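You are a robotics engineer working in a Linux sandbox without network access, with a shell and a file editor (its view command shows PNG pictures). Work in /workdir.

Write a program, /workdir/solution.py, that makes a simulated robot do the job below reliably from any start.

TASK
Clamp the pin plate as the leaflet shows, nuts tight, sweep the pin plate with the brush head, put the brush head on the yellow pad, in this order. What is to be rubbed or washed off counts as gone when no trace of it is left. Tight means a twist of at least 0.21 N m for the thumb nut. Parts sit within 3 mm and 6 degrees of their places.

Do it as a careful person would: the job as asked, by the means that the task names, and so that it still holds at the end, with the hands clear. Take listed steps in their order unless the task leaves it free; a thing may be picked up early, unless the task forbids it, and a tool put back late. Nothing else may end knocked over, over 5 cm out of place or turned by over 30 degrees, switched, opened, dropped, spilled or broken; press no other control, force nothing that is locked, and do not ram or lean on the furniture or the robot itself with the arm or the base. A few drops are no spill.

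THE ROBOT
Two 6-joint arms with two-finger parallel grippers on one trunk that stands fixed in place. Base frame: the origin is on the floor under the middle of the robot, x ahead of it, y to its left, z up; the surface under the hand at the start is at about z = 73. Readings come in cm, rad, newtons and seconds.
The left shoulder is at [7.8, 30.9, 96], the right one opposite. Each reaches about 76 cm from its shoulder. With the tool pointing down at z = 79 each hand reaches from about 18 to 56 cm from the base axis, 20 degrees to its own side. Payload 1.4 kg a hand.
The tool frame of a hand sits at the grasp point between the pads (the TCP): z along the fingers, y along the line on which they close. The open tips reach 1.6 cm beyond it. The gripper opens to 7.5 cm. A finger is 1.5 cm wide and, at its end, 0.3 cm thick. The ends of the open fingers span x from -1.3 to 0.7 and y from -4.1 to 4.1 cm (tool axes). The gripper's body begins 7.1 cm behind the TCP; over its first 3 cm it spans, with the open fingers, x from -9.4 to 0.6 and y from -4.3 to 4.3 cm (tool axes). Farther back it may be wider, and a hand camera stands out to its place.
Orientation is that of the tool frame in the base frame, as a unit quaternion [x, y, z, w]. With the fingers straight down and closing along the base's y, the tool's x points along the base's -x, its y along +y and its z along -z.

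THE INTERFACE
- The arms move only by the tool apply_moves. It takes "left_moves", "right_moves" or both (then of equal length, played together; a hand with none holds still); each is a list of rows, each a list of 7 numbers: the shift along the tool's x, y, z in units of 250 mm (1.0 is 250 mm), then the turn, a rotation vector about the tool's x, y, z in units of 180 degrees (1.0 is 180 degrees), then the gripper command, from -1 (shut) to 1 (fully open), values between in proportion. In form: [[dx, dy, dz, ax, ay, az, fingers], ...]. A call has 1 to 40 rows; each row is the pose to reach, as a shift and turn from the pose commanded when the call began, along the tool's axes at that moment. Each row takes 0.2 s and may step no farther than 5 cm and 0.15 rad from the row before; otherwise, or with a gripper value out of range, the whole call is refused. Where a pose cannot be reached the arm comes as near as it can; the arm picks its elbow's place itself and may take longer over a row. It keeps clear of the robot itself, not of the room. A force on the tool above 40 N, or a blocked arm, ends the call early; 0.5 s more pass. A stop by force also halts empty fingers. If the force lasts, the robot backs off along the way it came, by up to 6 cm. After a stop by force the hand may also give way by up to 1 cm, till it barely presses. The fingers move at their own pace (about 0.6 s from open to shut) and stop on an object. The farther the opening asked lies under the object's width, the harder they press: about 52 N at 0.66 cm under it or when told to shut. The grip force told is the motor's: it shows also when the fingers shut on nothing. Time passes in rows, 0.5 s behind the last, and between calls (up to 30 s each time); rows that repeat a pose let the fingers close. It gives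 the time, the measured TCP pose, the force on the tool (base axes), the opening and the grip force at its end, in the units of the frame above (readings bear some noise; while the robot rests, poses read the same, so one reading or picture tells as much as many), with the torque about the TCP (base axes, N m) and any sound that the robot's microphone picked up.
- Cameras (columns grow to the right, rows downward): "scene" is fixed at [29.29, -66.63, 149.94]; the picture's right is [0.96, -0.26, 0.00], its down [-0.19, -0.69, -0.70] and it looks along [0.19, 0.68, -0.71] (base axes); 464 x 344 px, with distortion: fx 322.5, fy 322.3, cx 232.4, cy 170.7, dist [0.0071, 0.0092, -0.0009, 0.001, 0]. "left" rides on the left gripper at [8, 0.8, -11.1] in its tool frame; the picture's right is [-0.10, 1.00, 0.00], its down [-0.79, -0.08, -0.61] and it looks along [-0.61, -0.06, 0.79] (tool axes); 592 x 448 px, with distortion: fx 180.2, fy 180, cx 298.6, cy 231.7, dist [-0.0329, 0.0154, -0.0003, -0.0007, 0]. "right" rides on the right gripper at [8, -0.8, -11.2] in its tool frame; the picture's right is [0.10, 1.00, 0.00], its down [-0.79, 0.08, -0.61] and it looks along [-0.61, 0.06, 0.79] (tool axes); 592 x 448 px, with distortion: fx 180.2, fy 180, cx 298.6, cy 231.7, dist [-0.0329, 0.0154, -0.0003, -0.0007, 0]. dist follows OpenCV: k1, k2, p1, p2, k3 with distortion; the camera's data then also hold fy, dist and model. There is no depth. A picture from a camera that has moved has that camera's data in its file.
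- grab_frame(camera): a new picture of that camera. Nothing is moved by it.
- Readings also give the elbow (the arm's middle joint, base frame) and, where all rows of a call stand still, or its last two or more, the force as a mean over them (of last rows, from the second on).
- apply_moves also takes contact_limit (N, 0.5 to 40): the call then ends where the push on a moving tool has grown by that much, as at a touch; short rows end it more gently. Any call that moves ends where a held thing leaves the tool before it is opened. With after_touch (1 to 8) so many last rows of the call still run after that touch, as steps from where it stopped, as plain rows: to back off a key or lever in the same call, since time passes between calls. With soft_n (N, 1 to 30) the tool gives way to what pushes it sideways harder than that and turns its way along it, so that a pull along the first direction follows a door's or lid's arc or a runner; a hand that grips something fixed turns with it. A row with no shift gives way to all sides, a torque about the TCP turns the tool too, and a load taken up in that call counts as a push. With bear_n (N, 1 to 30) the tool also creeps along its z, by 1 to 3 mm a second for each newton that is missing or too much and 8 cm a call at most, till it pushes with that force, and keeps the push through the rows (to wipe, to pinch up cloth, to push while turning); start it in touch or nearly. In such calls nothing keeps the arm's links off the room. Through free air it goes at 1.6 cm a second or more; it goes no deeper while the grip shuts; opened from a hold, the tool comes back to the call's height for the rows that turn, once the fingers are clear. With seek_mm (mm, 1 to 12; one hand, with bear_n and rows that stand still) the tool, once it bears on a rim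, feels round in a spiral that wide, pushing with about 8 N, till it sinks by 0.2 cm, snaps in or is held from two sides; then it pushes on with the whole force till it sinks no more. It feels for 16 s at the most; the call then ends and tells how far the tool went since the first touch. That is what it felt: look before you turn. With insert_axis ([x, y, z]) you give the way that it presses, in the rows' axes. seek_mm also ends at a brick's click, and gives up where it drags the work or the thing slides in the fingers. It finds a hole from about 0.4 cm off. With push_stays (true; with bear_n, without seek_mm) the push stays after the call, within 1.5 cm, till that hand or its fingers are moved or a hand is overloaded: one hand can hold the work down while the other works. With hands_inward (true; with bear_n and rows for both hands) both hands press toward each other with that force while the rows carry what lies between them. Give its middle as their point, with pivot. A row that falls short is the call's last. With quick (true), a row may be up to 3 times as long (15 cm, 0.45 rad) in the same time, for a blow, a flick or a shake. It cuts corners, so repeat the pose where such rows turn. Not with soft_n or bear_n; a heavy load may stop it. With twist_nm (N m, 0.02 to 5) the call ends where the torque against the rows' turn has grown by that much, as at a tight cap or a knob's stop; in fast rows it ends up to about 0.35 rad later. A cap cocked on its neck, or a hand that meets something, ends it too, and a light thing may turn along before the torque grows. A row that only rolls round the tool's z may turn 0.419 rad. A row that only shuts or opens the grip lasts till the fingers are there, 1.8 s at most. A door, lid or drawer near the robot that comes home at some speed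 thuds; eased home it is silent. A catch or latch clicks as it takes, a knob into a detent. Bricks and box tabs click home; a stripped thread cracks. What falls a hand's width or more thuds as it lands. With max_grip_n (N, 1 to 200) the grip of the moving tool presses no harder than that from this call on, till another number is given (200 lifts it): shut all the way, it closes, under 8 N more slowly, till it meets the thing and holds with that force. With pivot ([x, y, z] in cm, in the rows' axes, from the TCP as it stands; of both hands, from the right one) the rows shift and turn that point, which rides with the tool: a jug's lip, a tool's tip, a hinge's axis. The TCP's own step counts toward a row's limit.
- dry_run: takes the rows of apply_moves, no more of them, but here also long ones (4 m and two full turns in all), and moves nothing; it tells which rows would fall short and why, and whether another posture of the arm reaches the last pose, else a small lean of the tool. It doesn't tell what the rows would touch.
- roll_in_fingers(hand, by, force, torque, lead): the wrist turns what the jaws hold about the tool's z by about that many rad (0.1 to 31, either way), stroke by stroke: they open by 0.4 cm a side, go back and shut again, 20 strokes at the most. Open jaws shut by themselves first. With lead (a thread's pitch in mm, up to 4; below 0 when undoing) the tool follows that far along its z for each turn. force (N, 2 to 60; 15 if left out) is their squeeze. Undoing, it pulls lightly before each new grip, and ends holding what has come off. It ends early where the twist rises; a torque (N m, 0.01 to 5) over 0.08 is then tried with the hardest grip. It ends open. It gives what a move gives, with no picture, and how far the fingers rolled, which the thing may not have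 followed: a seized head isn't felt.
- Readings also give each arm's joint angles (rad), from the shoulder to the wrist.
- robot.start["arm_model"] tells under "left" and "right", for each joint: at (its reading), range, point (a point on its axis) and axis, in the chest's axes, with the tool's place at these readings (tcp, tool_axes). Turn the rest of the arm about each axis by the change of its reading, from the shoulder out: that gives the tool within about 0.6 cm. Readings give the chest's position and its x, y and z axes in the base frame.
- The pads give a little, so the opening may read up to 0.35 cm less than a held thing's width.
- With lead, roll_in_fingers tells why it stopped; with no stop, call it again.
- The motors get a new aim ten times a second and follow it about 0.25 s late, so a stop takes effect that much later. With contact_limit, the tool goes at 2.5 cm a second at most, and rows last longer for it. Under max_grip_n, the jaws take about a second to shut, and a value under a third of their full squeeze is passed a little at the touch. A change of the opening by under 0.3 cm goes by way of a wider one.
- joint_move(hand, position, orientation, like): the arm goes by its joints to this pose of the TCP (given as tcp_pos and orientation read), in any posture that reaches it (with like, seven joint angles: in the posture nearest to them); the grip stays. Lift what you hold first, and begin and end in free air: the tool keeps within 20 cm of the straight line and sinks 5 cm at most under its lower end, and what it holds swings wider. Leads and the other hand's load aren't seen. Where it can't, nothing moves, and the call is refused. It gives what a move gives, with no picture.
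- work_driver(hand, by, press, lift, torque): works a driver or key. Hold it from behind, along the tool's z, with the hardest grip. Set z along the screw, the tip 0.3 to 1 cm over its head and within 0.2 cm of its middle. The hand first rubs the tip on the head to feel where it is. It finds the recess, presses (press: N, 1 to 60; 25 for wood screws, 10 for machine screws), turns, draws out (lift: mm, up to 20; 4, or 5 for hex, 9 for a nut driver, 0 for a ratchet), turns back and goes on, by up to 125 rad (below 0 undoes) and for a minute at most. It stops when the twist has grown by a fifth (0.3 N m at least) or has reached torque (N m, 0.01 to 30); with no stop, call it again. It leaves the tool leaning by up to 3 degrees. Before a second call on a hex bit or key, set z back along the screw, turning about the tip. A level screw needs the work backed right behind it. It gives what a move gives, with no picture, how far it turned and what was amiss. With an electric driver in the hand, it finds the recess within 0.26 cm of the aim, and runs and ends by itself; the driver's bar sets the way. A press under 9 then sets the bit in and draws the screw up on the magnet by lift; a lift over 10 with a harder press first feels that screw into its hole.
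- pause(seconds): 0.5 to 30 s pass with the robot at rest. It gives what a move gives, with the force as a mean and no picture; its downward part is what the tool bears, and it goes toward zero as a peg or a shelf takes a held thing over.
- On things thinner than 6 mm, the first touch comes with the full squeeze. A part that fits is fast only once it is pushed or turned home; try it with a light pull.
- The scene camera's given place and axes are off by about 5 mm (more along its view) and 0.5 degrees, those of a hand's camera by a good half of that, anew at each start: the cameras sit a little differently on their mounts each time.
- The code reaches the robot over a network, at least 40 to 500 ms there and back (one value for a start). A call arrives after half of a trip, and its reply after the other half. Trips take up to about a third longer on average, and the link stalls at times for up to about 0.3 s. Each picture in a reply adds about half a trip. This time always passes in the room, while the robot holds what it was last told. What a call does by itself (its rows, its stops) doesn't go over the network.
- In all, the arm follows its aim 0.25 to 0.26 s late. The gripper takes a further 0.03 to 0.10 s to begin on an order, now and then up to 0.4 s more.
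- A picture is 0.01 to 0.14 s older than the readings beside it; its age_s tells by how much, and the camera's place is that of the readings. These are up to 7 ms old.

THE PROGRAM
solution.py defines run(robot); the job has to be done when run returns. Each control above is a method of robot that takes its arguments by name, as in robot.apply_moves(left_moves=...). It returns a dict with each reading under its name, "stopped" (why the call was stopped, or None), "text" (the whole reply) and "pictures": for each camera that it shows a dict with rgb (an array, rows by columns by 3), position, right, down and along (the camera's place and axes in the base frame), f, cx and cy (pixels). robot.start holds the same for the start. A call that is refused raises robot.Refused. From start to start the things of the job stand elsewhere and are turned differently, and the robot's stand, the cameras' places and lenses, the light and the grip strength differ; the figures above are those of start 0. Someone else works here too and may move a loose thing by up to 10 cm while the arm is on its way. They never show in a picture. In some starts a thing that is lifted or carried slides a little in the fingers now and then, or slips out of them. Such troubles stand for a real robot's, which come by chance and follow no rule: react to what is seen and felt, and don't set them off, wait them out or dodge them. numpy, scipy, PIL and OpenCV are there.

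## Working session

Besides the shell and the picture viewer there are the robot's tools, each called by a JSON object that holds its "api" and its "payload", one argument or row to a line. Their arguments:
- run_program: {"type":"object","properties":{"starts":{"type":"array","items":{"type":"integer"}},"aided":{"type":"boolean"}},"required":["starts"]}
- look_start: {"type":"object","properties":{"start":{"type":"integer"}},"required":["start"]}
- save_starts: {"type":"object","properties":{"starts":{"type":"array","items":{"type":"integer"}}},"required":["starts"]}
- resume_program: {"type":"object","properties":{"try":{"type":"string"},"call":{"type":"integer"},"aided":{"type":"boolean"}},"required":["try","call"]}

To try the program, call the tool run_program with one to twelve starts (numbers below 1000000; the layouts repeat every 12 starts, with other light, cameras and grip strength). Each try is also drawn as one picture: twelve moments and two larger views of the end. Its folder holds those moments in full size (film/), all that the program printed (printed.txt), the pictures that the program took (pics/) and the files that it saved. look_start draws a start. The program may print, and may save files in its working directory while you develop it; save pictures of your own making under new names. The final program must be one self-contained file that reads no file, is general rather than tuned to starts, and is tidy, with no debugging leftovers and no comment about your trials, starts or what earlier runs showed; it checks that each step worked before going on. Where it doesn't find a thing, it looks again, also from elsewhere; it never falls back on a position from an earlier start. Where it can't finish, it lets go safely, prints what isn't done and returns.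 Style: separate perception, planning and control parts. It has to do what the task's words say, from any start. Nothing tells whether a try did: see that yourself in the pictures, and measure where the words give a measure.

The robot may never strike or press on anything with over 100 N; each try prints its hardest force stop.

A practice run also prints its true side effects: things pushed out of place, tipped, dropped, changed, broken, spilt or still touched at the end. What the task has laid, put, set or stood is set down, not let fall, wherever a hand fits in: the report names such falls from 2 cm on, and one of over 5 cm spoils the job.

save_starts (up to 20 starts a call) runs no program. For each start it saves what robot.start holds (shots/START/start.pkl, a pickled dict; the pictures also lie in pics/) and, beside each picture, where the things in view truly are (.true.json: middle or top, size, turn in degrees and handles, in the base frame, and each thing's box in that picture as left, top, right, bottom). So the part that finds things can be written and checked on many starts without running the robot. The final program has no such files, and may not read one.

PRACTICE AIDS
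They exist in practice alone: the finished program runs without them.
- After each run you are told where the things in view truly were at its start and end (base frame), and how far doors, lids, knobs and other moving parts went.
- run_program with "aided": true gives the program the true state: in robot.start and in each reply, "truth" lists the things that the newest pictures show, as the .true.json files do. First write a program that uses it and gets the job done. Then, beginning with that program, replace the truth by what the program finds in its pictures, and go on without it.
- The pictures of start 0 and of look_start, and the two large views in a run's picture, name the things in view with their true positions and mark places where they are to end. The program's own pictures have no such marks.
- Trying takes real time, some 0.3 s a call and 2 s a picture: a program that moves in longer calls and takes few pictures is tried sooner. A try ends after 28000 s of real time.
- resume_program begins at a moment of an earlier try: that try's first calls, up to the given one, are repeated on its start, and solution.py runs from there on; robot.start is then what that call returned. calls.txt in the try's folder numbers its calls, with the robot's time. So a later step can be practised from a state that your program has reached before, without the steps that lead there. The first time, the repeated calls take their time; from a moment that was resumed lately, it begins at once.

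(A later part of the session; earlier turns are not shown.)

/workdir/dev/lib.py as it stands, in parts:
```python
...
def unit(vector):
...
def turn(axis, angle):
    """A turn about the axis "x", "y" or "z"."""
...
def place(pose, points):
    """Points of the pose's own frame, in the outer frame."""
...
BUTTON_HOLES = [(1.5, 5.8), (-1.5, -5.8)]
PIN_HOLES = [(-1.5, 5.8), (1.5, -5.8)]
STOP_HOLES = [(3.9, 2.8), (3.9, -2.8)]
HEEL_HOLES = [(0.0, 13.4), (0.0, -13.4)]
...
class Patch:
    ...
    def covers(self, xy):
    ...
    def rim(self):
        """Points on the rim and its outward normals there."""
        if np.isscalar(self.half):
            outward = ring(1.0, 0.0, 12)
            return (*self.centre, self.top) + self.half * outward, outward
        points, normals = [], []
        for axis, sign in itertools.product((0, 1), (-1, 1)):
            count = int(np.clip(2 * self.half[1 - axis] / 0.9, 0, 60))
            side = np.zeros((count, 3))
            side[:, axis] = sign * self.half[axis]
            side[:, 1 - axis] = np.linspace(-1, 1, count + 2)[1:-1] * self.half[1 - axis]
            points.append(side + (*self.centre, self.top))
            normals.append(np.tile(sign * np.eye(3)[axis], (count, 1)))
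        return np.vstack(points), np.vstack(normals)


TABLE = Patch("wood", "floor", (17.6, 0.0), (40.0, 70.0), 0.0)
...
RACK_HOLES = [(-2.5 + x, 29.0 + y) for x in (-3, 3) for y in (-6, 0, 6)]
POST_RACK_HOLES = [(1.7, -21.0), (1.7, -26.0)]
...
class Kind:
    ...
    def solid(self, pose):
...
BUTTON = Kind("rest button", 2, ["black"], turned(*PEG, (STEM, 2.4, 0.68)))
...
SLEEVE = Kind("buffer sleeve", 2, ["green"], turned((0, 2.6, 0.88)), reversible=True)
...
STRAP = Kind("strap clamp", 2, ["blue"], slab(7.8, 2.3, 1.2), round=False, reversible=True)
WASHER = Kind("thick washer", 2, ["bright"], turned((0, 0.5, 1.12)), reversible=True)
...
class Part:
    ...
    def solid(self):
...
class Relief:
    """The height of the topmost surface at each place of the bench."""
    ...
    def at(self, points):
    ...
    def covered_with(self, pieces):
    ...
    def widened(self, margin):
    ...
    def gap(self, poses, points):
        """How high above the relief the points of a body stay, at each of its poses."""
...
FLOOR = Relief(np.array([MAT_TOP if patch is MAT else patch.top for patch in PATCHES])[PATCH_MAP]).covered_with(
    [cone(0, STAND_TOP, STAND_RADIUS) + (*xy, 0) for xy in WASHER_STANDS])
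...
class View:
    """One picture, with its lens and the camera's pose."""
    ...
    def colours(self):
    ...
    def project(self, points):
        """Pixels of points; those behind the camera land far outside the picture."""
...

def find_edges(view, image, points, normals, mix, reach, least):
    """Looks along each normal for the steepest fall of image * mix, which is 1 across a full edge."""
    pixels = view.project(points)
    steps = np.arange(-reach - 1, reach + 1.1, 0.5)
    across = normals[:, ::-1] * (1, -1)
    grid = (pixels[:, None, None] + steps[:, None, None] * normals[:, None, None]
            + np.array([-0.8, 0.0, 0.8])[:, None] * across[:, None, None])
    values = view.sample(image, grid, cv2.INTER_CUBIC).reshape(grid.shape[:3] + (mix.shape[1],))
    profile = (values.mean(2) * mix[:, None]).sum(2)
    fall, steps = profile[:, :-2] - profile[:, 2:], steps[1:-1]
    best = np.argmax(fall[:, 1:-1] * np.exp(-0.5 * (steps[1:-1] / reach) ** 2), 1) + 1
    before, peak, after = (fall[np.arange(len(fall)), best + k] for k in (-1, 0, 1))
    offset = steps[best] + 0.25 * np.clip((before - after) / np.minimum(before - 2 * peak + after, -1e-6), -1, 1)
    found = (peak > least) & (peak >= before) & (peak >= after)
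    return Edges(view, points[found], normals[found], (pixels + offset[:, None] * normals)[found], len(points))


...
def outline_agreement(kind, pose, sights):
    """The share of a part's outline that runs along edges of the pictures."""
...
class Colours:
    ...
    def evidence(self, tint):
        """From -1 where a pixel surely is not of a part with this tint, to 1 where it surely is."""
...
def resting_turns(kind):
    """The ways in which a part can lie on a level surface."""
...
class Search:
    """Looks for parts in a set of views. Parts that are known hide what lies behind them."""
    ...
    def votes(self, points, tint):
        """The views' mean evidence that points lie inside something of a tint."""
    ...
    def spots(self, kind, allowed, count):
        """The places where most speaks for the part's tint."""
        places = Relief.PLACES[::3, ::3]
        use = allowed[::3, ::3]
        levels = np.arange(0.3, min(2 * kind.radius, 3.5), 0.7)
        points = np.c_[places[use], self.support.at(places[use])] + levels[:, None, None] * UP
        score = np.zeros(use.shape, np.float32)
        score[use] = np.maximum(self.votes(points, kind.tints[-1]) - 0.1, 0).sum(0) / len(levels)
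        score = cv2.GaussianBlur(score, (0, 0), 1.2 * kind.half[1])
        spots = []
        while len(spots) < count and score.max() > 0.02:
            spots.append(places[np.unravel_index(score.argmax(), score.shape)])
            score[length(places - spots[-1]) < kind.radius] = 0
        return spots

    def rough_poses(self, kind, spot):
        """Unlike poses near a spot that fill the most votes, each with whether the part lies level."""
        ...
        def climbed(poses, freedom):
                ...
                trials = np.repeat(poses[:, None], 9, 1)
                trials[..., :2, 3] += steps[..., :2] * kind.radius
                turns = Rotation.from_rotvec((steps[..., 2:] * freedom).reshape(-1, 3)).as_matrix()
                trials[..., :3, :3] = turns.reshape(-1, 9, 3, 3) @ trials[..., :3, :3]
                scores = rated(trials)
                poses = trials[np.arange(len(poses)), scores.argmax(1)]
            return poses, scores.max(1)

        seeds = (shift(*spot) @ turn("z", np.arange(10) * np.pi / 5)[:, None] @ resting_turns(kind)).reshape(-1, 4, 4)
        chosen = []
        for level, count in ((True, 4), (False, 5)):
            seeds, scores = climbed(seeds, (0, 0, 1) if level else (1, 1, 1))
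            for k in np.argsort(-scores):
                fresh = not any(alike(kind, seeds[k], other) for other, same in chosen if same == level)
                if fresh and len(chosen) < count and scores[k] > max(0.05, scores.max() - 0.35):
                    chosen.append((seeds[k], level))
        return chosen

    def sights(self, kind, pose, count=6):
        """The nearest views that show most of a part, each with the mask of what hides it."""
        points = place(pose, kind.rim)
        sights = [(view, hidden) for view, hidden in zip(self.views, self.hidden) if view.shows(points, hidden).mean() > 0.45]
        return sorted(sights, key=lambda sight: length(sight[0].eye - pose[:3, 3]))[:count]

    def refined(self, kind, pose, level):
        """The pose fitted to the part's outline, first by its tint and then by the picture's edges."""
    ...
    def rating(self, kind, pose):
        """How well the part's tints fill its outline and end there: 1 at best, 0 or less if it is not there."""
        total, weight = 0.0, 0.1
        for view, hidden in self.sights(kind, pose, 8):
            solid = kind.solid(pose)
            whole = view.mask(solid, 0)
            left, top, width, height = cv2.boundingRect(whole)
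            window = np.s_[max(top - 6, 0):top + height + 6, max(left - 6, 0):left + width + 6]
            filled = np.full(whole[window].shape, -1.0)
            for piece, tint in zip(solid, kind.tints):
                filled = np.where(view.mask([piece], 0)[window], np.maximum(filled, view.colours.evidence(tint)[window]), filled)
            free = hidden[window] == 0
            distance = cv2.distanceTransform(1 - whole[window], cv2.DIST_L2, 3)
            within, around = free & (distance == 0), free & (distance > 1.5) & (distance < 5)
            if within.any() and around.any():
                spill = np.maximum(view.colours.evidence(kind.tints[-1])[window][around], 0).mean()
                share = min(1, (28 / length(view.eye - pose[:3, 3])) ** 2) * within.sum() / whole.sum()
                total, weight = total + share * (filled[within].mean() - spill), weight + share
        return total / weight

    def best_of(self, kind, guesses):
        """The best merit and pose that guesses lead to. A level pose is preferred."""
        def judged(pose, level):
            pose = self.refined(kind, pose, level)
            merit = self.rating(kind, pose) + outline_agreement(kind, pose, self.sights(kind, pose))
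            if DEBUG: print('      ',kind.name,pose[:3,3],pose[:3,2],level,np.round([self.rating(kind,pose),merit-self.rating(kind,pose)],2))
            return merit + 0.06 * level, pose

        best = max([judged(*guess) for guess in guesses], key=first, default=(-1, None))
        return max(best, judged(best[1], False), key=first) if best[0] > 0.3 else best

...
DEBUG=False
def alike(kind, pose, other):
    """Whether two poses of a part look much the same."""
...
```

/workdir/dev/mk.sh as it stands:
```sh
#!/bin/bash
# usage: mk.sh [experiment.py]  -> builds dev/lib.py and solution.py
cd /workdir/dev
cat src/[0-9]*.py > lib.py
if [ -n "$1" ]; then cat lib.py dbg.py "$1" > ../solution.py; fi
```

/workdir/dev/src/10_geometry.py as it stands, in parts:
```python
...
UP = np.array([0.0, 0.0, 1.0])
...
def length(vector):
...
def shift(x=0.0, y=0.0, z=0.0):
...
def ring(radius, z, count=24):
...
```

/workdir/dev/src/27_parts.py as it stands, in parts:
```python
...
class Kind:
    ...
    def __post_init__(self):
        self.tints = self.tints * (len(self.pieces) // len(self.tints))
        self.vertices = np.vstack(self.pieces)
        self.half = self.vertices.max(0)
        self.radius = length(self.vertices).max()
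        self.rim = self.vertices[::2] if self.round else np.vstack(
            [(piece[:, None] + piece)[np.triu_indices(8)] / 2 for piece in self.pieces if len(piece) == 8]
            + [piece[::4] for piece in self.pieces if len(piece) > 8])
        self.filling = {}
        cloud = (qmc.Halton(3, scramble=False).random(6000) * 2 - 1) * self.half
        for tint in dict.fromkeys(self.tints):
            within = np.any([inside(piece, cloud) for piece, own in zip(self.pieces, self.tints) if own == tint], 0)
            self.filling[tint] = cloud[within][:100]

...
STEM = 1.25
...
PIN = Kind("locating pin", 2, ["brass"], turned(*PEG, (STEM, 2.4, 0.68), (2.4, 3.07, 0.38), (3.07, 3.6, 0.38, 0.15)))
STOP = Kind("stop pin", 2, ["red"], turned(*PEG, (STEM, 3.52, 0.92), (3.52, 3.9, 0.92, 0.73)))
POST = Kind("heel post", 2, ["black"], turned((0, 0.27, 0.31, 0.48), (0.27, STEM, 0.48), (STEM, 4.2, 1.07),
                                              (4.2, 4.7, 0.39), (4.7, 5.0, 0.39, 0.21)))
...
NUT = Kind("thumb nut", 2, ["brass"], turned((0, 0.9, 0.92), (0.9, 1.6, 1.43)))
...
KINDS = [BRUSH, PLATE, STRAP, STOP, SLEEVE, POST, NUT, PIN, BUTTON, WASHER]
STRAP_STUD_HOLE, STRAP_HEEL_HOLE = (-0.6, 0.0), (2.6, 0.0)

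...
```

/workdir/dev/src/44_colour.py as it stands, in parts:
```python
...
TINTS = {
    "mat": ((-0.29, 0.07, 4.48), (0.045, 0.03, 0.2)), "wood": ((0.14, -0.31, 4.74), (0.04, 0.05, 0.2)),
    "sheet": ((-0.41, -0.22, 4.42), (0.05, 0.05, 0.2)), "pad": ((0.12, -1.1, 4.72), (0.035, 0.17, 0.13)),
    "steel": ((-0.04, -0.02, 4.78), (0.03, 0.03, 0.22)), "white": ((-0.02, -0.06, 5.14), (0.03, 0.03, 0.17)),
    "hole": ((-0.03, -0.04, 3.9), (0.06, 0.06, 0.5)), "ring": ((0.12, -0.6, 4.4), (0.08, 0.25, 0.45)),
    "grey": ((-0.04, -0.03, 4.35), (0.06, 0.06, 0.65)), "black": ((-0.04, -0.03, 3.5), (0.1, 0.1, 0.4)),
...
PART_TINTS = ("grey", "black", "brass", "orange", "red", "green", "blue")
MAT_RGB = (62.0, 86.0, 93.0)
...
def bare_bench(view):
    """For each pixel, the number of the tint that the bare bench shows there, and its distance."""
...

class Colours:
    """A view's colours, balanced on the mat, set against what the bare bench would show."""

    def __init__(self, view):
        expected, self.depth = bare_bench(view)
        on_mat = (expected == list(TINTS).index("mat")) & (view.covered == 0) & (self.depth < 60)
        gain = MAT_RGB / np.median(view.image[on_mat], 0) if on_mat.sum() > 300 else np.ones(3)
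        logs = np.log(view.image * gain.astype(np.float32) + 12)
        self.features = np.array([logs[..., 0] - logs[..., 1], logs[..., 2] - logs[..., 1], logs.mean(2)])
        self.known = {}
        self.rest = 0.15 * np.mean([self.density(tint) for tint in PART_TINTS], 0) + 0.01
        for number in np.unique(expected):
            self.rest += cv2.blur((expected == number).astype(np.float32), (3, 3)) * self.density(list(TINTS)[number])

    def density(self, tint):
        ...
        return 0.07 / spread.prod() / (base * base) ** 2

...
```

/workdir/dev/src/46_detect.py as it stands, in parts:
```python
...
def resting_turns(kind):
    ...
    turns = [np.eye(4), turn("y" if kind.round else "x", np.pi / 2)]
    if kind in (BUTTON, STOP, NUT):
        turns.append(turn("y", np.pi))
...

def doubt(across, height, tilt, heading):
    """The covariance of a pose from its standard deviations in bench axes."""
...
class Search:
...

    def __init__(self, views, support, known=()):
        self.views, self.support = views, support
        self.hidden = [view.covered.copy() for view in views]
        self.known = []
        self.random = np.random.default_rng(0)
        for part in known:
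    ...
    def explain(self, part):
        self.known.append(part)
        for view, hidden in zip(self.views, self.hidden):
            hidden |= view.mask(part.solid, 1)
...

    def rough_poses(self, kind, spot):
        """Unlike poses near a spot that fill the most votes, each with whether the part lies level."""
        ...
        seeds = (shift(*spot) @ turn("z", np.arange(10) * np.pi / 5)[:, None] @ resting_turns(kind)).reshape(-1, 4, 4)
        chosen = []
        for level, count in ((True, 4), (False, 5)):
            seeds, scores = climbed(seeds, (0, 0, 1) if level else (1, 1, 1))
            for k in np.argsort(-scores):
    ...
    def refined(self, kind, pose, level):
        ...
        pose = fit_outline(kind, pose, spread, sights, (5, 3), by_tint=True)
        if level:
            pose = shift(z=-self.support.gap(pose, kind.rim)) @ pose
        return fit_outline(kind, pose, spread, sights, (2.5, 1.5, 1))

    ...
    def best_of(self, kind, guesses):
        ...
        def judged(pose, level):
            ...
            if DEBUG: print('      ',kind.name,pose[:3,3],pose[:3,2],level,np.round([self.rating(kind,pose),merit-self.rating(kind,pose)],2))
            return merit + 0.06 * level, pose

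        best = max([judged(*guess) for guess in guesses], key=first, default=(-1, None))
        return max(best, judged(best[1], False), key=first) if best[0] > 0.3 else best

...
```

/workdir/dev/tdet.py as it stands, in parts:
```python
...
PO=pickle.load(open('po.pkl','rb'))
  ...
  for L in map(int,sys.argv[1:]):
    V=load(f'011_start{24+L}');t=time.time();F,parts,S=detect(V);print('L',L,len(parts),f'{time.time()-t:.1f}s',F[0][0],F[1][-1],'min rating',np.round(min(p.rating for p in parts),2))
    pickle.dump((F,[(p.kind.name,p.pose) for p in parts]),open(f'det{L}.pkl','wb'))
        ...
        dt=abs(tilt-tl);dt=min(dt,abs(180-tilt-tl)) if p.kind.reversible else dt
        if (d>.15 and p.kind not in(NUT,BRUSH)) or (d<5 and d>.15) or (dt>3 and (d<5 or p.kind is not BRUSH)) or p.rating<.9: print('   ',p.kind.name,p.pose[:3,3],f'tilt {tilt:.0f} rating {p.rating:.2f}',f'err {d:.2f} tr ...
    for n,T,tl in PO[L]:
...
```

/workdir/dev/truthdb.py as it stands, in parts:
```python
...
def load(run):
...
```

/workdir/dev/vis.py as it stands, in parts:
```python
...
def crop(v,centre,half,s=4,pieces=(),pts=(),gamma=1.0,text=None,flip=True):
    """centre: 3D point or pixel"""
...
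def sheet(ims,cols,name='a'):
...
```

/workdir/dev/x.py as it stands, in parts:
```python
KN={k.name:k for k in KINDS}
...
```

```bash
cd /workdir/dev; cat > t.py <<'E'
from tdet import *
import lib
L=9;V=load(f'011_start{24+L}');lib.DEBUG=True
S=Search(V,FLOOR);ims=[]
for n,T,tl in PO[L]:
    k=KN[n]
    if k in(WASHER,BUTTON) or (k is SLEEVE and T[0,3]>15):
        print(n,T[:3,3],'truth rating',S.rating(k,T),outline_agreement(k,T,S.sights(k,T)))
        m,P=S.best_of(k,S.rough_poses(k,T[:2,3]))
        for v,hid in S.sights(k,T)[:4]:
            h=np.ptp(v.project(place(T,k.vertices)),axis=0).max()*.8
            ims.append(crop(v,T[:3,3],h,90/h,pieces=k.solid(T)))
            w=View(v.pic,v.pose);w.rgb=np.repeat(((v.colours.evidence(k.tints[0])+1)*127).astype('u1')[...,None],3,2)
            ims.append(crop(w,T[:3,3],h,90/h,pieces=k.solid(P) if P is not None else ()))
sheet(ims,8)
E
OMP_NUM_THREADS=1 python t.py
```

```text
rest button [17.6  8.7  1.2] truth rating 0.11543797698924262 0.6219054362463642
       rest button [17.56  8.75  1.2 ] [-0. -0.  1.] True [0.09 0.71]
       rest button [18.03  8.37  1.2 ] [ 0. -0. -1.] True [-0.1   0.35]
       rest button [17.96  8.39  0.68] [ 0.81 -0.59 -0.  ] True [0.06 0.43]
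       rest button [18.37  7.97  0.68] [-0.51  0.86  0.  ] True [-0.16  0.26]
       rest button [17.74  8.63  1.06] [-0.15  0.08  0.99] False [0.15 0.54]
       rest button [17.59  8.73  1.18] [ 0.02 -0.01  1.  ] False [0.1 0.7]
rest button [ 7. 38.  2.] truth rating -0.33464920372042056 0.5878005054377015
       rest button [ 6.98 38.04  2.  ] [-0.  0.  1.] True [-0.32  0.69]
       rest button [ 7.47 38.76  1.89] [-0.31 -0.56  0.77] False [-0.1   0.35]
       rest button [ 7.42 38.35  1.97] [-0.42 -0.3   0.86] False [-0.15  0.43]
       rest button [ 7.37 38.26  2.45] [ 0.32  0.63 -0.71] False [-0.09  0.29]
       rest button [ 7.67 38.85  1.77] [-0.45 -0.48  0.75] False [-0.09  0.34]
       rest button [ 7.   38.05  1.98] [-0.02  0.01  1.  ] False [-0.33  0.7 ]
thick washer [ -9.9 -21.    1.8] truth rating 0.7488376120089212 0.4669201006978844
       thick washer [-10.35 -20.9    2.72] [ 0.96 -0.29 -0.  ] True [0.42 0.19]
       thick washer [-10.01 -21.05   2.72] [ 0.82  0.57 -0.  ] True [0.4  0.23]
       thick washer [ -9.95 -21.05   1.05] [-0. -0.  1.] True [0.43 0.22]
       thick washer [ -9.76 -20.98   1.05] [-0. -0.  1.] True [0.45 0.23]
       thick washer [ -9.88 -21.02   2.13] [ 0.17 -0.52  0.83] False [0.82 0.48]
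       thick washer [ -9.89 -21.02   2.2 ] [ 0.17 -0.49  0.86] False [0.8  0.52]
buffer sleeve [ 17.7 -21.2   1.3] truth rating 0.46763663787849724 0.430019746161659
       buffer sleeve [ 17.74 -21.18   1.3 ] [-0. -0.  1.] True [0.47 0.48]
       buffer sleeve [ 18.22 -21.15   0.88] [ 1.    0.06 -0.  ] True [0.43 0.38]
       buffer sleeve [ 17.67 -21.18   1.35] [-0.08 -0.    1.  ] False [0.5  0.62]
       buffer sleeve [ 17.72 -21.17   1.38] [-0.91 -0.07  0.41] False [0.53 0.41]
       buffer sleeve [ 18.13 -21.14   0.86] [ 0.95  0.07 -0.3 ] False [0.53 0.36]
       buffer sleeve [ 17.67 -21.18   1.34] [-0.08 -0.    1.  ] False [0.5  0.61]
thick washer [ -9.9 -26.5   1.8] truth rating 0.7527674865085003 0.4107580694464874
       thick washer [-10.01 -26.41   2.72] [ 0.92  0.4  -0.  ] True [0.49 0.2 ]
       thick washer [-10.11 -26.31   2.72] [ 0.99 -0.15 -0.  ] True [0.5  0.16]
       thick washer [-10.2  -26.1    2.72] [-0.74  0.67  0.  ] True [0.42 0.21]
       thick washer [ -9.66 -26.61   1.05] [ 0. -0.  1.] True [0.46 0.33]
       thick washer [ -9.88 -26.51   2.03] [ 0.03 -0.25  0.97] False [0.81 0.59]
       thick washer [ -9.88 -26.5    2.05] [ 0.17 -0.18  0.97] False [0.82 0.59]
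```

View /workdir/pics/a.png

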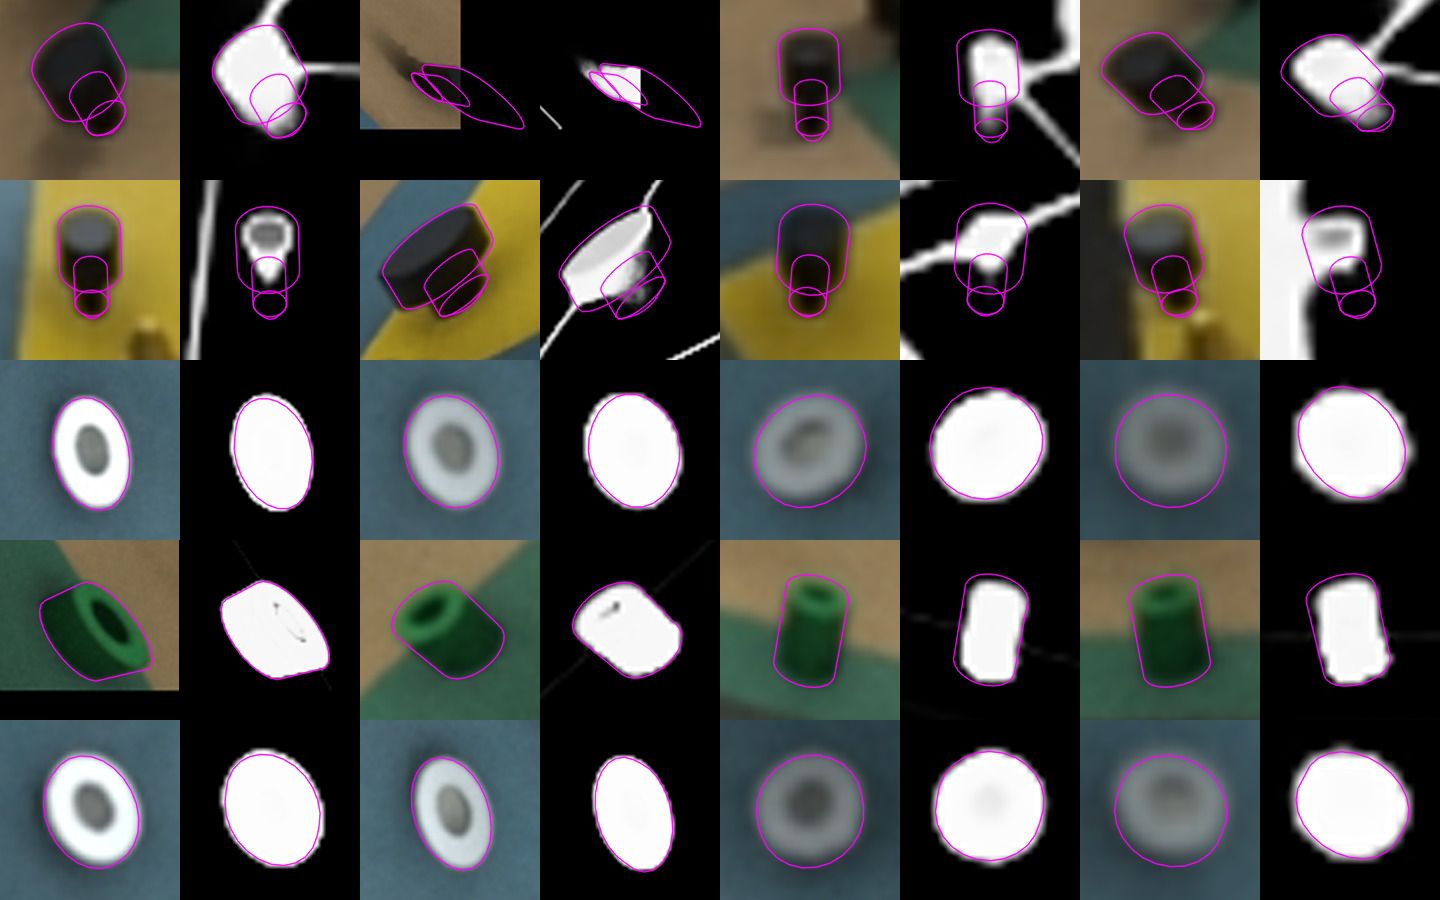

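```bash
cd /workdir/dev; python - <<'E'
s=open('src/44_colour.py').read()
a=s.index('class Colours')
s=s[:a]+'''def colour_features(rgb):
    logs = np.log(np.asarray(rgb, np.float32) + 12)
    return np.stack([logs[..., 0] - logs[..., 1], logs[..., 2] - logs[..., 1], logs.mean(-1)], -1)


def tint_rgb(tint):
    red, blue, light = TINTS[tint][0]
    return (np.exp(np.array([red, 0, blue]) + light - (red + blue) / 3) - 12).astype(np.float32)


class Colours:
    """A view's colours, balanced on the mat, set against what the bare bench would show."""

    def __init__(self, view):
        expected, self.depth = bare_bench(view)
        on_mat = (expected == list(TINTS).index("mat")) & (view.covered == 0) & (self.depth < 60)
        gain = MAT_RGB / np.median(view.image[on_mat], 0) if on_mat.sum() > 300 else np.ones(3)
        self.features = colour_features(view.image * gain)
        bare = np.array([tint_rgb(tint) for tint in TINTS])[expected]
        self.bare = cv2.GaussianBlur(bare, (0, 0), 1.2)
        border = np.minimum(np.abs(self.bare - bare).max(2) / 3, 1)
        self.rest = 0.15 * np.mean([self.density(*TINTS[tint]) for tint in PART_TINTS], 0) + 0.01
        self.rest += border * self.density(colour_features(self.bare), (0.1, 0.16, 0.22))
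        for number in np.unique(expected):
            self.rest += cv2.blur((expected == number).astype(np.float32), (3, 3)) * self.density(*list(TINTS.values())[number])
        self.known = {}

    def density(self, middle, spread):
        misses = self.features - np.float32(middle)
        base = 1 + (misses * misses) @ np.float32(0.2 / np.square(spread))
        return np.float32(0.07 / np.prod(spread)) / (base * base) ** 2

    def evidence(self, tint):
        """From -1 where a pixel surely is not of a part with this tint, to 1 where it surely is."""
        if tint not in self.known:
            middle, spread = TINTS[tint]
            blurred = colour_features(0.72 * tint_rgb(tint) + 0.28 * self.bare)
            density = self.density(middle, spread) + 0.3 * self.density(blurred, np.multiply(spread, (0.8, 0.8, 0.5)))
            self.known[tint] = (density - self.rest) / (density + self.rest)
        return self.known[tint]


'''
open('src/44_colour.py','w').write(s)
s=open('src/27_parts.py').read()
a=s.index('        self.rim =');b=s.index('        self.filling = {}')
s=s[:a]+'''        self.rim = np.vstack([(piece[:, None] + piece)[np.triu_indices(8)] / 2 if len(piece) == 8 else piece[::2]
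                              for piece in self.pieces] + [self.half * UP, -self.half * UP])
'''+s[b:]
s=s.replace("STRAP_STUD_HOLE,","SOCKETS = {POST: POST_RACK_HOLES + HEEL_HOLES, **dict.fromkeys((BUTTON, PIN, STOP), RACK_HOLES + BUTTON_HOLES + PIN_HOLES + STOP_HOLES)}\nSTRAP_STUD_HOLE,")
open('src/27_parts.py','w').write(s)
s=open('src/46_detect.py').read()
s=s.replace('''    def __init__(self, views, support, known=()):
        self.views, self.support = views, support
''','''    def __init__(self, views, support, clutter=None, known=()):
        self.views, self.support, self.clutter = views, support, clutter or support
''').replace("        self.known = []\n","").replace("        self.known.append(part)\n","        self.clutter = self.clutter.covered_with(part.solid)\n")
s=s.replace('''        chosen = []
        for level, count in ((True, 4), (False, 5)):
''','''        chosen = [(seated(kind, hole), True) for hole in SOCKETS.get(kind, ()) if length(spot - hole) < 1.5]
        for level, count in ((True, 4), (False, 5))[:1 + self.uneven(spot, kind.radius + 1)]:
''')
s=s.replace('''    def rough_poses(''','''    def uneven(self, spot, radius):
        """Whether there is anything near a spot that a part could lean on."""
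        around = np.linspace(0, 1, 8)[:, None, None] * ring(radius, 0)[:, :2]
        return np.ptp(self.clutter.at(spot + around)) > 0.3

    def rough_poses(''')
s=s.replace('''        if level:
            pose = shift(z=-self.support.gap(pose, kind.rim)) @ pose
''','''        gap = self.support.gap(pose, kind.rim)
        if level and abs(gap) < 1:
            pose = shift(z=-gap) @ pose
''')
s=s.replace("return merit + 0.06 * level, pose","return merit + 0.15 * level, pose")
s=s.replace("return max(best, judged(best[1], False), key=first) if best[0] > 0.3 else best","""if best[0] > 0.3 and self.uneven(best[1][:2, 3], kind.radius + 0.5):
            return max(best, judged(best[1], False), key=first)
        return best""")
s=s.replace('''def doubt(''','''def seated(kind, hole):
    """The pose of a peg whose stem is in a hole."""
    return shift(*hole, FLOOR.at(hole) - STEM + kind.half[2])


def doubt(''')
s=s.replace("    if kind in (BUTTON, STOP, NUT):","    if kind in (BUTTON, STOP, NUT):")
open('src/46_detect.py','w').write(s)
s=open('tdet.py').read()
s=s.replace("S=Search(V,FLOOR);","S=Search(V,FLOOR,room);").replace("p.rating<.9","p.rating<.95")
open('tdet.py','w').write(s)
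E
./mk.sh;export OMP_NUM_THREADS=1; python tdet.py 0 1 2 3 4 5 > a.txt 2>&1 & python tdet.py 6 7 8 9 10 11 > b.txt 2>&1; wait; cat a.txt b.txt
```

```text
L 0 17 17.1s [ 29.19 -18.48   0.  ] [ 15.18 -45.33   3.  ] min rating 1.06
    MISSED rest button [16.8 11.7  1.2] 0
L 1 18 19.4s [ 21.7  -20.63   0.  ] [ 15.55 -44.95   3.  ] min rating 1.16
    buffer sleeve [  8.99 -43.77   0.88] tilt 90 rating 1.39 err 0.28 true tilt 90
    thick washer [ -9.86 -26.49   2.01] tilt 20 rating 1.34 err 0.21 true tilt 0
L 2 18 20.7s [ 25.45 -12.75   0.  ] [ 15.55 -44.95   3.  ] min rating 1.06
L 3 18 20.5s [ 29.2  -11.88   0.  ] [ 15.55 -44.95   3.  ] min rating 1.09
L 4 18 20.7s [ 27.33 -15.38   0.  ] [ 15.55 -44.95   3.  ] min rating 0.91
    rest button [ 3.69 41.3   2.  ] tilt 0 rating 0.91 err 0.01 true tilt 0
    thick washer [ -9.86 -26.49   2.06] tilt 14 rating 1.37 err 0.26 true tilt 0
L 5 17 19.7s [ 21.7  -16.73   0.  ] [ 15.93 -45.33   3.  ] min rating 1.03
    strap clamp [ 16.61 -36.26   0.68] tilt 8 rating 1.20 err 0.14 true tilt 0
    thumb nut [ -9.64 -31.8    2.23] tilt 90 rating 1.25 err 0.71 true tilt 0
    thick washer [ -9.87 -26.51   2.11] tilt 20 rating 1.39 err 0.31 true tilt 0
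    MISSED rest button [17.8 17.9  1.2] 0
L 6 17 17.4s [ 23.95 -14.62   0.  ] [ 15.18 -44.95   3.  ] min rating 0.7
    rest button [10.83 17.95  1.48] tilt 90 rating 0.70 no truth
    MISSED rest button [10.7 37.6  2. ] 0
L 7 16 18.8s [ 22.83 -16.45   0.  ] [ 15.93 -45.33   3.  ] min rating 1.09
    strap clamp [ 14.06 -13.16   0.92] tilt 30 rating 1.40 err 0.32 true tilt 36
    thick washer [ -9.86 -26.51   1.99] tilt 20 rating 1.45 err 0.20 true tilt 0
    MISSED rest button [ 2.3 35.   2. ] 8
    MISSED rest button [11.9 24.8  2. ] 0
L 8 16 21.4s [ 23.2  -15.35   0.  ] [ 15.18 -45.33   3.  ] min rating 1.02
    thick washer [ -9.87 -26.52   2.05] tilt 12 rating 1.41 err 0.25 true tilt 0
    MISSED rest button [18.7 15.7  1.2] 0
    MISSED rest button [ 9.4 29.8  2. ] 0
L 9 17 20.8s [ 25.08 -18.7    0.  ] [ 15.55 -44.95   3.  ] min rating 1.07
    thick washer [ -9.87 -26.5    2.06] tilt 19 rating 1.54 err 0.27 true tilt 0
    MISSED rest button [ 7. 38.  2.] 0
L 10 16 20.6s [ 26.18 -14.29   0.  ] [ 15.55 -45.33   3.  ] min rating 1.24
    MISSED rest button [15.3 24.   1.2] 0
    MISSED rest button [ 4. 40.  2.] 0
L 11 16 19.5s [ 27.7  -16.11   0.  ] [ 15.55 -45.33   3.  ] min rating 1.19
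    MISSED rest button [17.1 29.7  1.2] 0
    MISSED rest button [ 6.7 45.3  1.2] 0
```

```bash
cd /workdir/dev; cat > t.py <<'E'
from tdet import *
import lib
for L in (0,7,8,10,11):
    V=load(f'011_start{24+L}');F,ps=pickle.load(open(f'det{L}.pkl','rb'))
    room=FLOOR.covered_with(F);allowed=(room.heights==FLOOR.heights)&TABLE.covers(Relief.PLACES)&(Relief.PLACES[...,0]<30)&(Relief.PLACES[...,1]<60)&(Relief.PLACES[...,1]>F[1][-1,1])
    S=Search(V,FLOOR,room,[Part(KN[n],T) for n,T in ps if KN[n] not in(BUTTON,WASHER)])
    print(L,np.array(S.spots(BUTTON,allowed,8)).round(1).tolist())
    for n,T,tl in PO[L]:
        if KN[n] is BUTTON: print('   ',T[:3,3],round(S.rating(BUTTON,T),2),S.votes(T[:3,3]+np.outer([-.9,-.2,.5,1],UP),'black'),len(S.sights(BUTTON,T,20)))
E
OMP_NUM_THREADS=1 python t.py
```

```text
0 [[-19.2, 17.8], [-14.8, -44.9], [-12.1, -44.9], [-16.2, -44.9], [-10.6, -44.9], [1.8, -45.2], [-1.6, -45.2], [-3.1, -45.2]]
    [-19.5  17.7   1.2] 0.4 [0.66 0.76 0.72 0.71] 6
    [16.8 11.7  1.2] 0.27 [0.14 0.6  0.88 0.87] 8
7 [[-13.6, -44.9], [-16.2, -44.9], [-11.0, -44.9], [1.4, -44.9], [-2.8, -44.9], [2.9, -44.9], [-0.1, -44.9], [4.4, -44.9]]
    [ 2.3 35.   2. ] 0.0 [0.44 0.79 0.88 0.14] 9
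    [11.9 24.8  2. ] 0.26 [0.32 0.84 0.87 0.56] 10
8 [[-11.0, -44.9], [-14.8, -44.9], [-12.9, -44.9], [-16.6, -44.9], [-9.5, -44.9], [4.4, -45.2], [-0.9, -45.2], [18.6, 15.9]]
    [18.7 15.7  1.2] 0.34 [0.25 0.55 0.85 0.83] 7
    [ 9.4 29.8  2. ] 0.12 [-0.05  0.56  0.78  0.3 ] 6
10 [[-14.8, -44.9], [-12.9, -44.9], [-11.4, -44.9], [-16.2, -44.9], [1.4, -45.2], [-0.1, -45.2], [-9.9, -44.9], [-2.8, -45.2]]
    [15.3 24.   1.2] 0.47 [0.21 0.65 0.86 0.66] 9
    [ 4. 40.  2.] 0.28 [0.55 0.86 0.84 0.61] 7
11 [[-15.5, -44.9], [-12.9, -44.9], [-17.0, -44.9], [-10.2, -44.9], [-0.9, -44.9], [2.1, -45.2], [3.6, -44.9], [-2.4, -44.9]]
    [17.1 29.7  1.2] 0.26 [0.32 0.54 0.84 0.56] 9
    [ 6.7 45.3  1.2] 0.08 [0.08 0.44 0.76 0.55] 6
```

```bash
cd /workdir/dev; python - <<'E'
s=open('src/46_detect.py').read()
s=s.replace("np.linspace(0, 1, 8)[:, None, None] * ring","np.linspace(0.6, 1, 5)[:, None, None] * ring")
s=s.replace('''        score = cv2.GaussianBlur(score, (0, 0), 1.2 * kind.half[1])
''','''        score = cv2.GaussianBlur(score, (0, 0), 1.2 * kind.half[1]) - 0.7 * cv2.GaussianBlur(score, (0, 0), 3 * kind.radius)
''')
s=s.replace('''                total, weight = total + share * (filled[within].mean() - spill), weight + share
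''','''                inward = np.minimum(cv2.distanceTransform(whole[window], cv2.DIST_L2, 3), 2.5) - 0.7
                total, weight = total + share * (np.average(filled[within], weights=inward[within]) - spill), weight + share
''')
s=s.replace("count + 2)","count + 3)")
open('src/46_detect.py','w').write(s)
s=open('tdet.py').read()
s=s.replace("(room.heights==FLOOR.heights)","(room.widened(.6).heights==FLOOR.widened(.6).heights)").replace("p.rating<.95","p.rating<1.1")
open('tdet.py','w').write(s)
E
./mk.sh;export OMP_NUM_THREADS=1; python tdet.py 0 1 2 3 4 5 > a.txt 2>&1 & python tdet.py 6 7 8 9 10 11 > b.txt 2>&1; wait; cat a.txt b.txt
cat > t.py <<'E'
from tdet import *
import lib
lib.DEBUG=True;ims=[]
for L,k,xy in((5,NUT,(-9.9,-32)),(7,STRAP,(14,-13.3)),(1,SLEEVE,(9,-43.5)),(5,STRAP,(16.6,-36.3))):
    V=load(f'011_start{24+L}');S=Search(V,FLOOR);print(L,k.name)
    m,T=S.best_of(k,S.rough_poses(k,np.array(xy)))
    for v,hid in S.sights(k,T)[:6]:
        h=np.ptp(v.project(place(T,k.vertices)),axis=0).max()*.7
        ims.append(crop(v,T[:3,3],h,110/h,pieces=k.solid(T)))
    while len(ims)%6: ims.append(ims[0]*0)
sheet(ims,6)
E
python t.py
```

```text
L 0 18 19.8s [ 29.19 -18.48   0.  ] [ 15.18 -45.33   3.  ] min rating 1.33
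L 1 18 21.6s [ 21.7  -20.63   0.  ] [ 15.55 -44.95   3.  ] min rating 1.22
    buffer sleeve [  8.99 -43.74   0.88] tilt 90 rating 1.49 err 0.25 true tilt 90
L 2 18 20.3s [ 25.45 -12.75   0.  ] [ 15.55 -44.95   3.  ] min rating 1.31
L 3 18 18.3s [ 29.2  -11.88   0.  ] [ 15.55 -44.95   3.  ] min rating 1.23
L 4 18 19.8s [ 27.33 -15.38   0.  ] [ 15.55 -44.95   3.  ] min rating 1.21
L 5 18 19.1s [ 21.7  -16.73   0.  ] [ 15.93 -45.33   3.  ] min rating 1.14
    strap clamp [ 16.63 -36.27   0.66] tilt 8 rating 1.37 err 0.12 true tilt 0
    thumb nut [ -9.78 -31.53   2.23] tilt 90 rating 1.25 err 0.80 true tilt 0
L 6 17 19.4s [ 23.95 -14.62   0.  ] [ 15.18 -44.95   3.  ] min rating 1.37
    MISSED rest button [10.7 37.6  2. ] 0
L 7 18 21.4s [ 22.83 -16.45   0.  ] [ 15.93 -45.33   3.  ] min rating 0.97
    strap clamp [ 14.06 -13.17   0.93] tilt 30 rating 1.55 err 0.31 true tilt 36
    thumb nut [-10.33 -31.73   2.23] tilt 90 rating 1.27 err 0.81 true tilt 0
    rest button [14.41 17.39  1.2 ] tilt 180 rating 0.97 no truth
    MISSED rest button [ 2.3 35.   2. ] 8
L 8 18 21.7s [ 23.2  -15.35   0.  ] [ 15.18 -45.33   3.  ] min rating 1.12
L 9 18 21.1s [ 25.08 -18.7    0.  ] [ 15.55 -44.95   3.  ] min rating 1.13
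    thick washer [ -9.87 -26.51   2.04] tilt 18 rating 1.60 err 0.24 true tilt 0
L 10 18 20.5s [ 26.18 -14.29   0.  ] [ 15.55 -45.33   3.  ] min rating 1.34
L 11 18 19.7s [ 27.7  -16.11   0.  ] [ 15.55 -45.33   3.  ] min rating 1.3
5 thumb nut
       thumb nut [ -9.71 -31.62   2.23] [-0.51 -0.86  0.  ] True [0.78 0.31]
       thumb nut [ -9.65 -31.81   2.23] [-0.86 -0.51  0.  ] True [0.78 0.32]
       thumb nut [ -9.89 -32.01   1.6 ] [-0. -0.  1.] True [0.88 0.65]
       thumb nut [-10.36 -31.93   2.23] [ 0.98 -0.18 -0.  ] True [0.75 0.26]
7 strap clamp
       strap clamp [ 13.61 -13.28   1.4 ] [0. 0. 1.] True [0.56 0.16]
       strap clamp [ 13.68 -13.31   1.95] [-1.    0.03 -0.  ] True [0.43 0.21]
       strap clamp [ 14.26 -13.18   1.39] [ 0. -0.  1.] True [0.41 0.19]
       strap clamp [ 14.06 -13.16   0.92] [0.5  0.   0.87] False [0.85 0.68]
       strap clamp [ 13.39 -13.36   1.74] [0.95 0.   0.31] False [0.62 0.41]
       strap clamp [ 14.07 -13.16   0.91] [0.5  0.   0.87] False [0.86 0.68]
1 buffer sleeve
       buffer sleeve [  8.99 -43.78   0.88] [ 0.06 -1.    0.  ] True [0.81 0.49]
       buffer sleeve [  8.83 -43.51   0.88] [-0.24  0.97  0.  ] True [0.71 0.38]
       buffer sleeve [  9.04 -43.47   1.3 ] [-0. -0.  1.] True [0.4  0.21]
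       buffer sleeve [  8.66 -43.41   1.2 ] [-0.34  0.9   0.27] False [0.85 0.63]
       buffer sleeve [  8.8  -43.56   1.06] [ 0.26 -0.94 -0.21] False [0.86 0.63]
       buffer sleeve [  8.77 -43.54   1.09] [ 0.28 -0.93 -0.23] False [0.86 0.6 ]
5 strap clamp
       strap clamp [ 16.66 -36.27   0.6 ] [ 0. -0.  1.] True [0.6  0.43]
       strap clamp [ 16.24 -36.22   1.15] [ 1.   -0.05  0.  ] True [0.51 0.37]
       strap clamp [ 16.63 -36.26   0.64] [ 0.11 -0.03  0.99] False [0.64 0.72]
       strap clamp [ 16.11 -36.08   1.04] [-0.84 -0.09 -0.54] False [0.67 0.49]
       strap clamp [ 16.61 -36.23   0.62] [ 0.89 -0.14  0.44] False [0.6  0.61]
       strap clamp [ 16.63 -36.26   0.64] [ 0.11 -0.03  0.99] False [0.64 0.73]
```

View /workdir/pics/a.png

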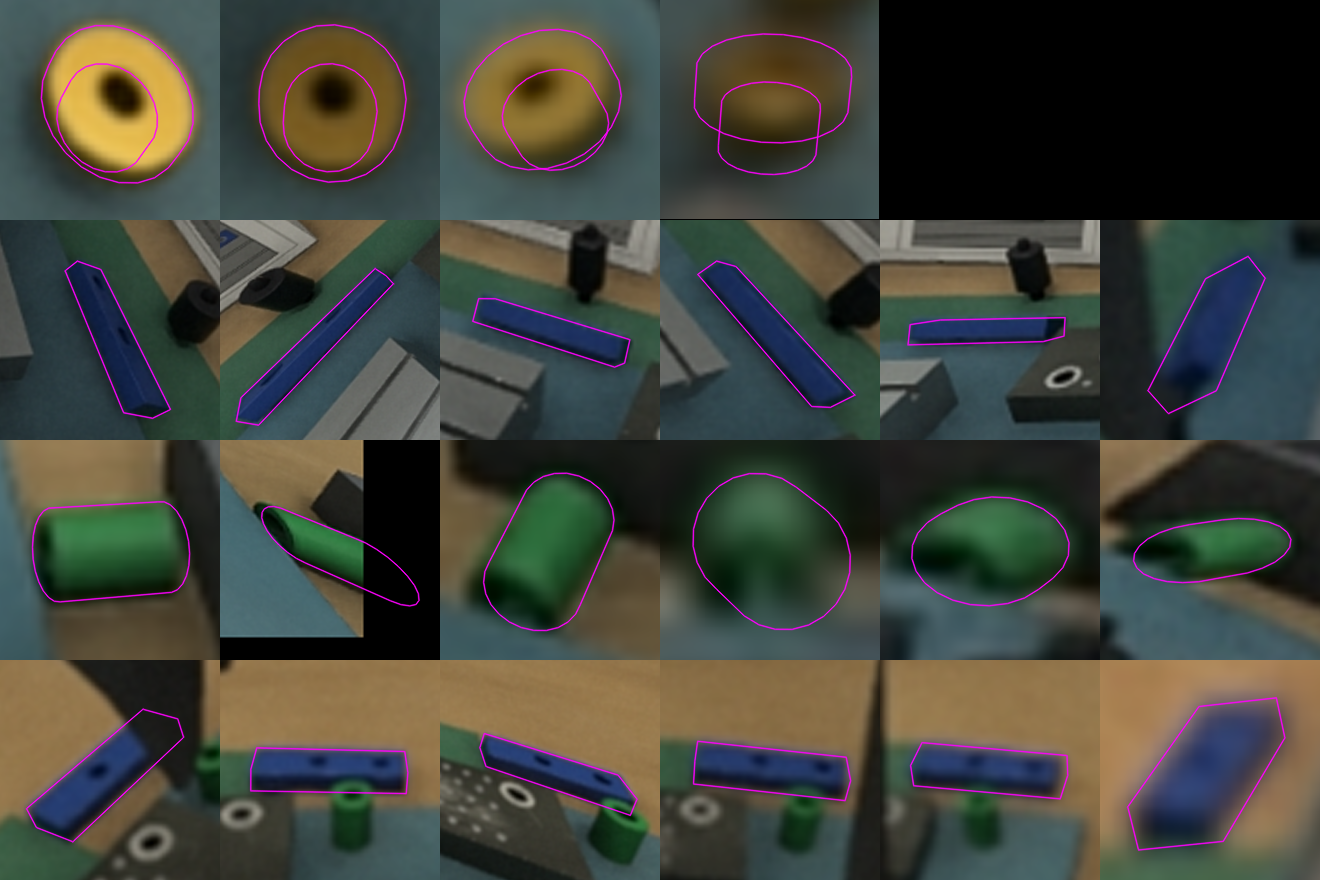

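```bash
cd /workdir/dev; python - <<'E'
s=open('src/46_detect.py').read()
a=s.index('        seeds = (shift(*spot)');b=s.index('    def sights')
s=s[:a]+'''        def best_unlike(poses, scores, count):
            kept = []
            for k in np.argsort(-scores):
                if len(kept) < count and scores[k] > 0 and not any(alike(kind, poses[k], other) for other in kept):
                    kept.append(poses[k])
            return kept

        guesses = [(seated(kind, hole), True) for hole in SOCKETS.get(kind, ()) if length(spot - hole) < 1.5]
        seeds = []
        for rest in resting_turns(kind):
            upright = kind.round and abs(rest[2, 2]) > 0.5
            poses, scores = climbed(shift(*spot) @ turn("z", np.arange(4 if upright else 12) * np.pi / 6) @ rest, (0, 0, 1))
            guesses += [(pose, True) for pose in best_unlike(poses, scores, 1 if upright else 2)]
            seeds += list(poses)
        if guesses and self.uneven(spot, kind.radius + 1):
            guesses += [(pose, False) for pose in best_unlike(*climbed(np.array(seeds), (1, 1, 1)), 2)]
        return guesses

'''+s[b:]
a=s.index('    def best_of');b=s.index('    def find')
s=s[:a]+'''    def propped(self, kind, pose):
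        """Whether something could hold up the raised side of a tilted part."""
        points = place(pose, kind.rim)
        around = points[:, None] + ring(0.35, 0, 8)
        gaps = points[:, 2] - self.clutter.at(around).max(1)
        lowest = np.average(points, 0, np.exp((points[:, 2].min() - points[:, 2]) / 0.03))
        raised = (points - pose[:3, 3]) @ unit((pose[:3, 3] - lowest) * (1, 1, 0)) > 0
        return gaps[raised].min() < 0.2

    def best_of(self, kind, guesses):
        """The best merit and pose that guesses lead to. A level pose is preferred."""
        def judged(pose, level):
            pose = self.refined(kind, pose, level)
            merit = self.rating(kind, pose) + outline_agreement(kind, pose, self.sights(kind, pose))
            if DEBUG: print('      ',kind.name,pose[:3,3],pose[:3,2],level,np.round([self.rating(kind,pose),merit-self.rating(kind,pose)],2),level or self.propped(kind,pose))
            return merit - (0 if level else 0.12 if self.propped(kind, pose) else 0.4), pose

        best = max([judged(*guess) for guess in guesses], key=first, default=(-1, None))
        if best[0] > 0.2 and self.uneven(best[1][:2, 3], kind.radius + 0.5):
            return max(best, judged(best[1], False), key=first)
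        return best

'''+s[b:]
open('src/46_detect.py','w').write(s)
s=open('tdet.py').read()
s=s.replace("p.rating<1.1","p.rating<.95")
open('tdet.py','w').write(s)
E
./mk.sh;export OMP_NUM_THREADS=1; python tdet.py 0 1 2 3 4 5 > a.txt 2>&1 & python tdet.py 6 7 8 9 10 11 > b.txt 2>&1; wait; cat a.txt b.txt
cat > t.py <<'E'
from tdet import *
import lib
lib.DEBUG=True;ims=[]
for L,k,xy in((6,BUTTON,(10.7,37.6)),(7,BUTTON,(2.3,35))):
    V=load(f'011_start{24+L}');print(L,k.name);F,ps=pickle.load(open(f'det{L}.pkl','rb'))
    room=FLOOR.covered_with(F);allowed=(room.widened(.6).heights==FLOOR.widened(.6).heights)&TABLE.covers(Relief.PLACES)&(Relief.PLACES[...,0]<30)&(Relief.PLACES[...,1]<60)&(Relief.PLACES[...,1]>F[1][-1,1])
    S=Search(V,FLOOR,room,[Part(KN[n],T) for n,T in ps if KN[n] not in(BUTTON,WASHER)])
    print(L,np.array(S.spots(BUTTON,allowed,8)).round(1).tolist())
    m,T=S.best_of(k,S.rough_poses(k,np.array(xy)))
    for v,hid in S.sights(k,T)[:6]:
        h=np.ptp(v.project(place(T,k.vertices)),axis=0).max()*1.2
        ims.append(crop(v,T[:3,3],h,110/h,pieces=k.solid(T)))
    while len(ims)%6: ims.append(ims[0]*0)
sheet(ims,6)
E
python t.py
```

```text
L 0 18 20.4s [ 29.19 -18.48   0.  ] [ 15.18 -45.33   3.  ] min rating 1.18
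L 1 18 21.4s [ 21.7  -20.63   0.  ] [ 15.55 -44.95   3.  ] min rating 1.09
    buffer sleeve [  8.76 -43.52   1.11] tilt 103 rating 1.36 err 0.40 true tilt 90
L 2 18 20.7s [ 25.45 -12.75   0.  ] [ 15.55 -44.95   3.  ] min rating 1.16
L 3 18 18.2s [ 29.2  -11.88   0.  ] [ 15.55 -44.95   3.  ] min rating 1.07
    strap clamp [  2.75 -38.76   1.4 ] tilt 6 rating 1.36 err 0.07 true tilt 0
L 4 18 19.7s [ 27.33 -15.38   0.  ] [ 15.55 -44.95   3.  ] min rating 1.03
L 5 18 19.5s [ 21.7  -16.73   0.  ] [ 15.93 -45.33   3.  ] min rating 1.08
    strap clamp [ 16.62 -36.27   0.67] tilt 8 rating 1.25 err 0.13 true tilt 0
    buffer sleeve [ 10.94 -37.3    2.24] tilt 4 rating 1.41 err 0.15 true tilt 0
    rest button [-10.63  48.21   1.36] tilt 157 rating 1.08 no truth
    MISSED rest button [17.8 17.9  1.2] 0
L 6 17 19.8s [ 23.95 -14.62   0.  ] [ 15.18 -44.95   3.  ] min rating 1.22
    MISSED rest button [10.7 37.6  2. ] 0
L 7 18 21.1s [ 22.83 -16.45   0.  ] [ 15.93 -45.33   3.  ] min rating 0.75
    strap clamp [ 14.08 -13.16   0.91] tilt 30 rating 1.42 err 0.33 true tilt 36
    rest button [13.42 17.46  2.  ] tilt 0 rating 0.75 no truth
    thick washer [ -9.86 -26.52   1.96] tilt 22 rating 1.43 err 0.16 true tilt 0
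    MISSED rest button [ 2.3 35.   2. ] 8
L 8 18 21.2s [ 23.2  -15.35   0.  ] [ 15.18 -45.33   3.  ] min rating 0.96
L 9 18 21.1s [ 25.08 -18.7    0.  ] [ 15.55 -44.95   3.  ] min rating 0.98
    buffer sleeve [ 17.65 -21.18   1.37] tilt 5 rating 1.36 err 0.08 true tilt 0
L 10 18 20.5s [ 26.18 -14.29   0.  ] [ 15.55 -45.33   3.  ] min rating 1.19
L 11 18 20.5s [ 27.7  -16.11   0.  ] [ 15.55 -45.33   3.  ] min rating 1.14
6 rest button
6 [[-14.8, 42.9], [4.4, -43.8], [2.5, -43.0], [11.1, 23.4], [-0.9, -40.0], [-10.2, -30.2], [0.6, -40.8], [6.2, 15.5]]
       rest button [10.7  37.64  2.  ] [-0. -0.  1.] True [-0.09  0.65] True
7 rest button
7 [[11.9, 24.9], [13.4, 17.4], [2.5, 35.0], [14.9, 17.8], [-13.6, -44.5], [-17.0, -44.5], [-15.1, -44.5], [-11.4, -44.5]]
       rest button [ 2.36 34.99  2.05] [ 0. -0.  1.] True [0.25 0.4 ] True
       rest button [ 2.2  35.67  2.44] [ 0.21 -0.98 -0.  ] True [0.09 0.23] True
       rest button [ 2.17 34.45  2.44] [0.22 0.98 0.  ] True [0.18 0.25] True
       rest button [ 2.6  35.27  2.  ] [-0. -0. -1.] True [0.04 0.14] True
       rest button [ 2.43 35.04  2.17] [-0.24 -0.18  0.95] False [0.32 0.39] True
       rest button [ 2.23 34.94  2.54] [ 0.55  0.26 -0.79] False [0.43 0.18] True
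       rest button [ 2.37 35.04  2.07] [-0.05 -0.12  0.99] False [0.28 0.45] True
```

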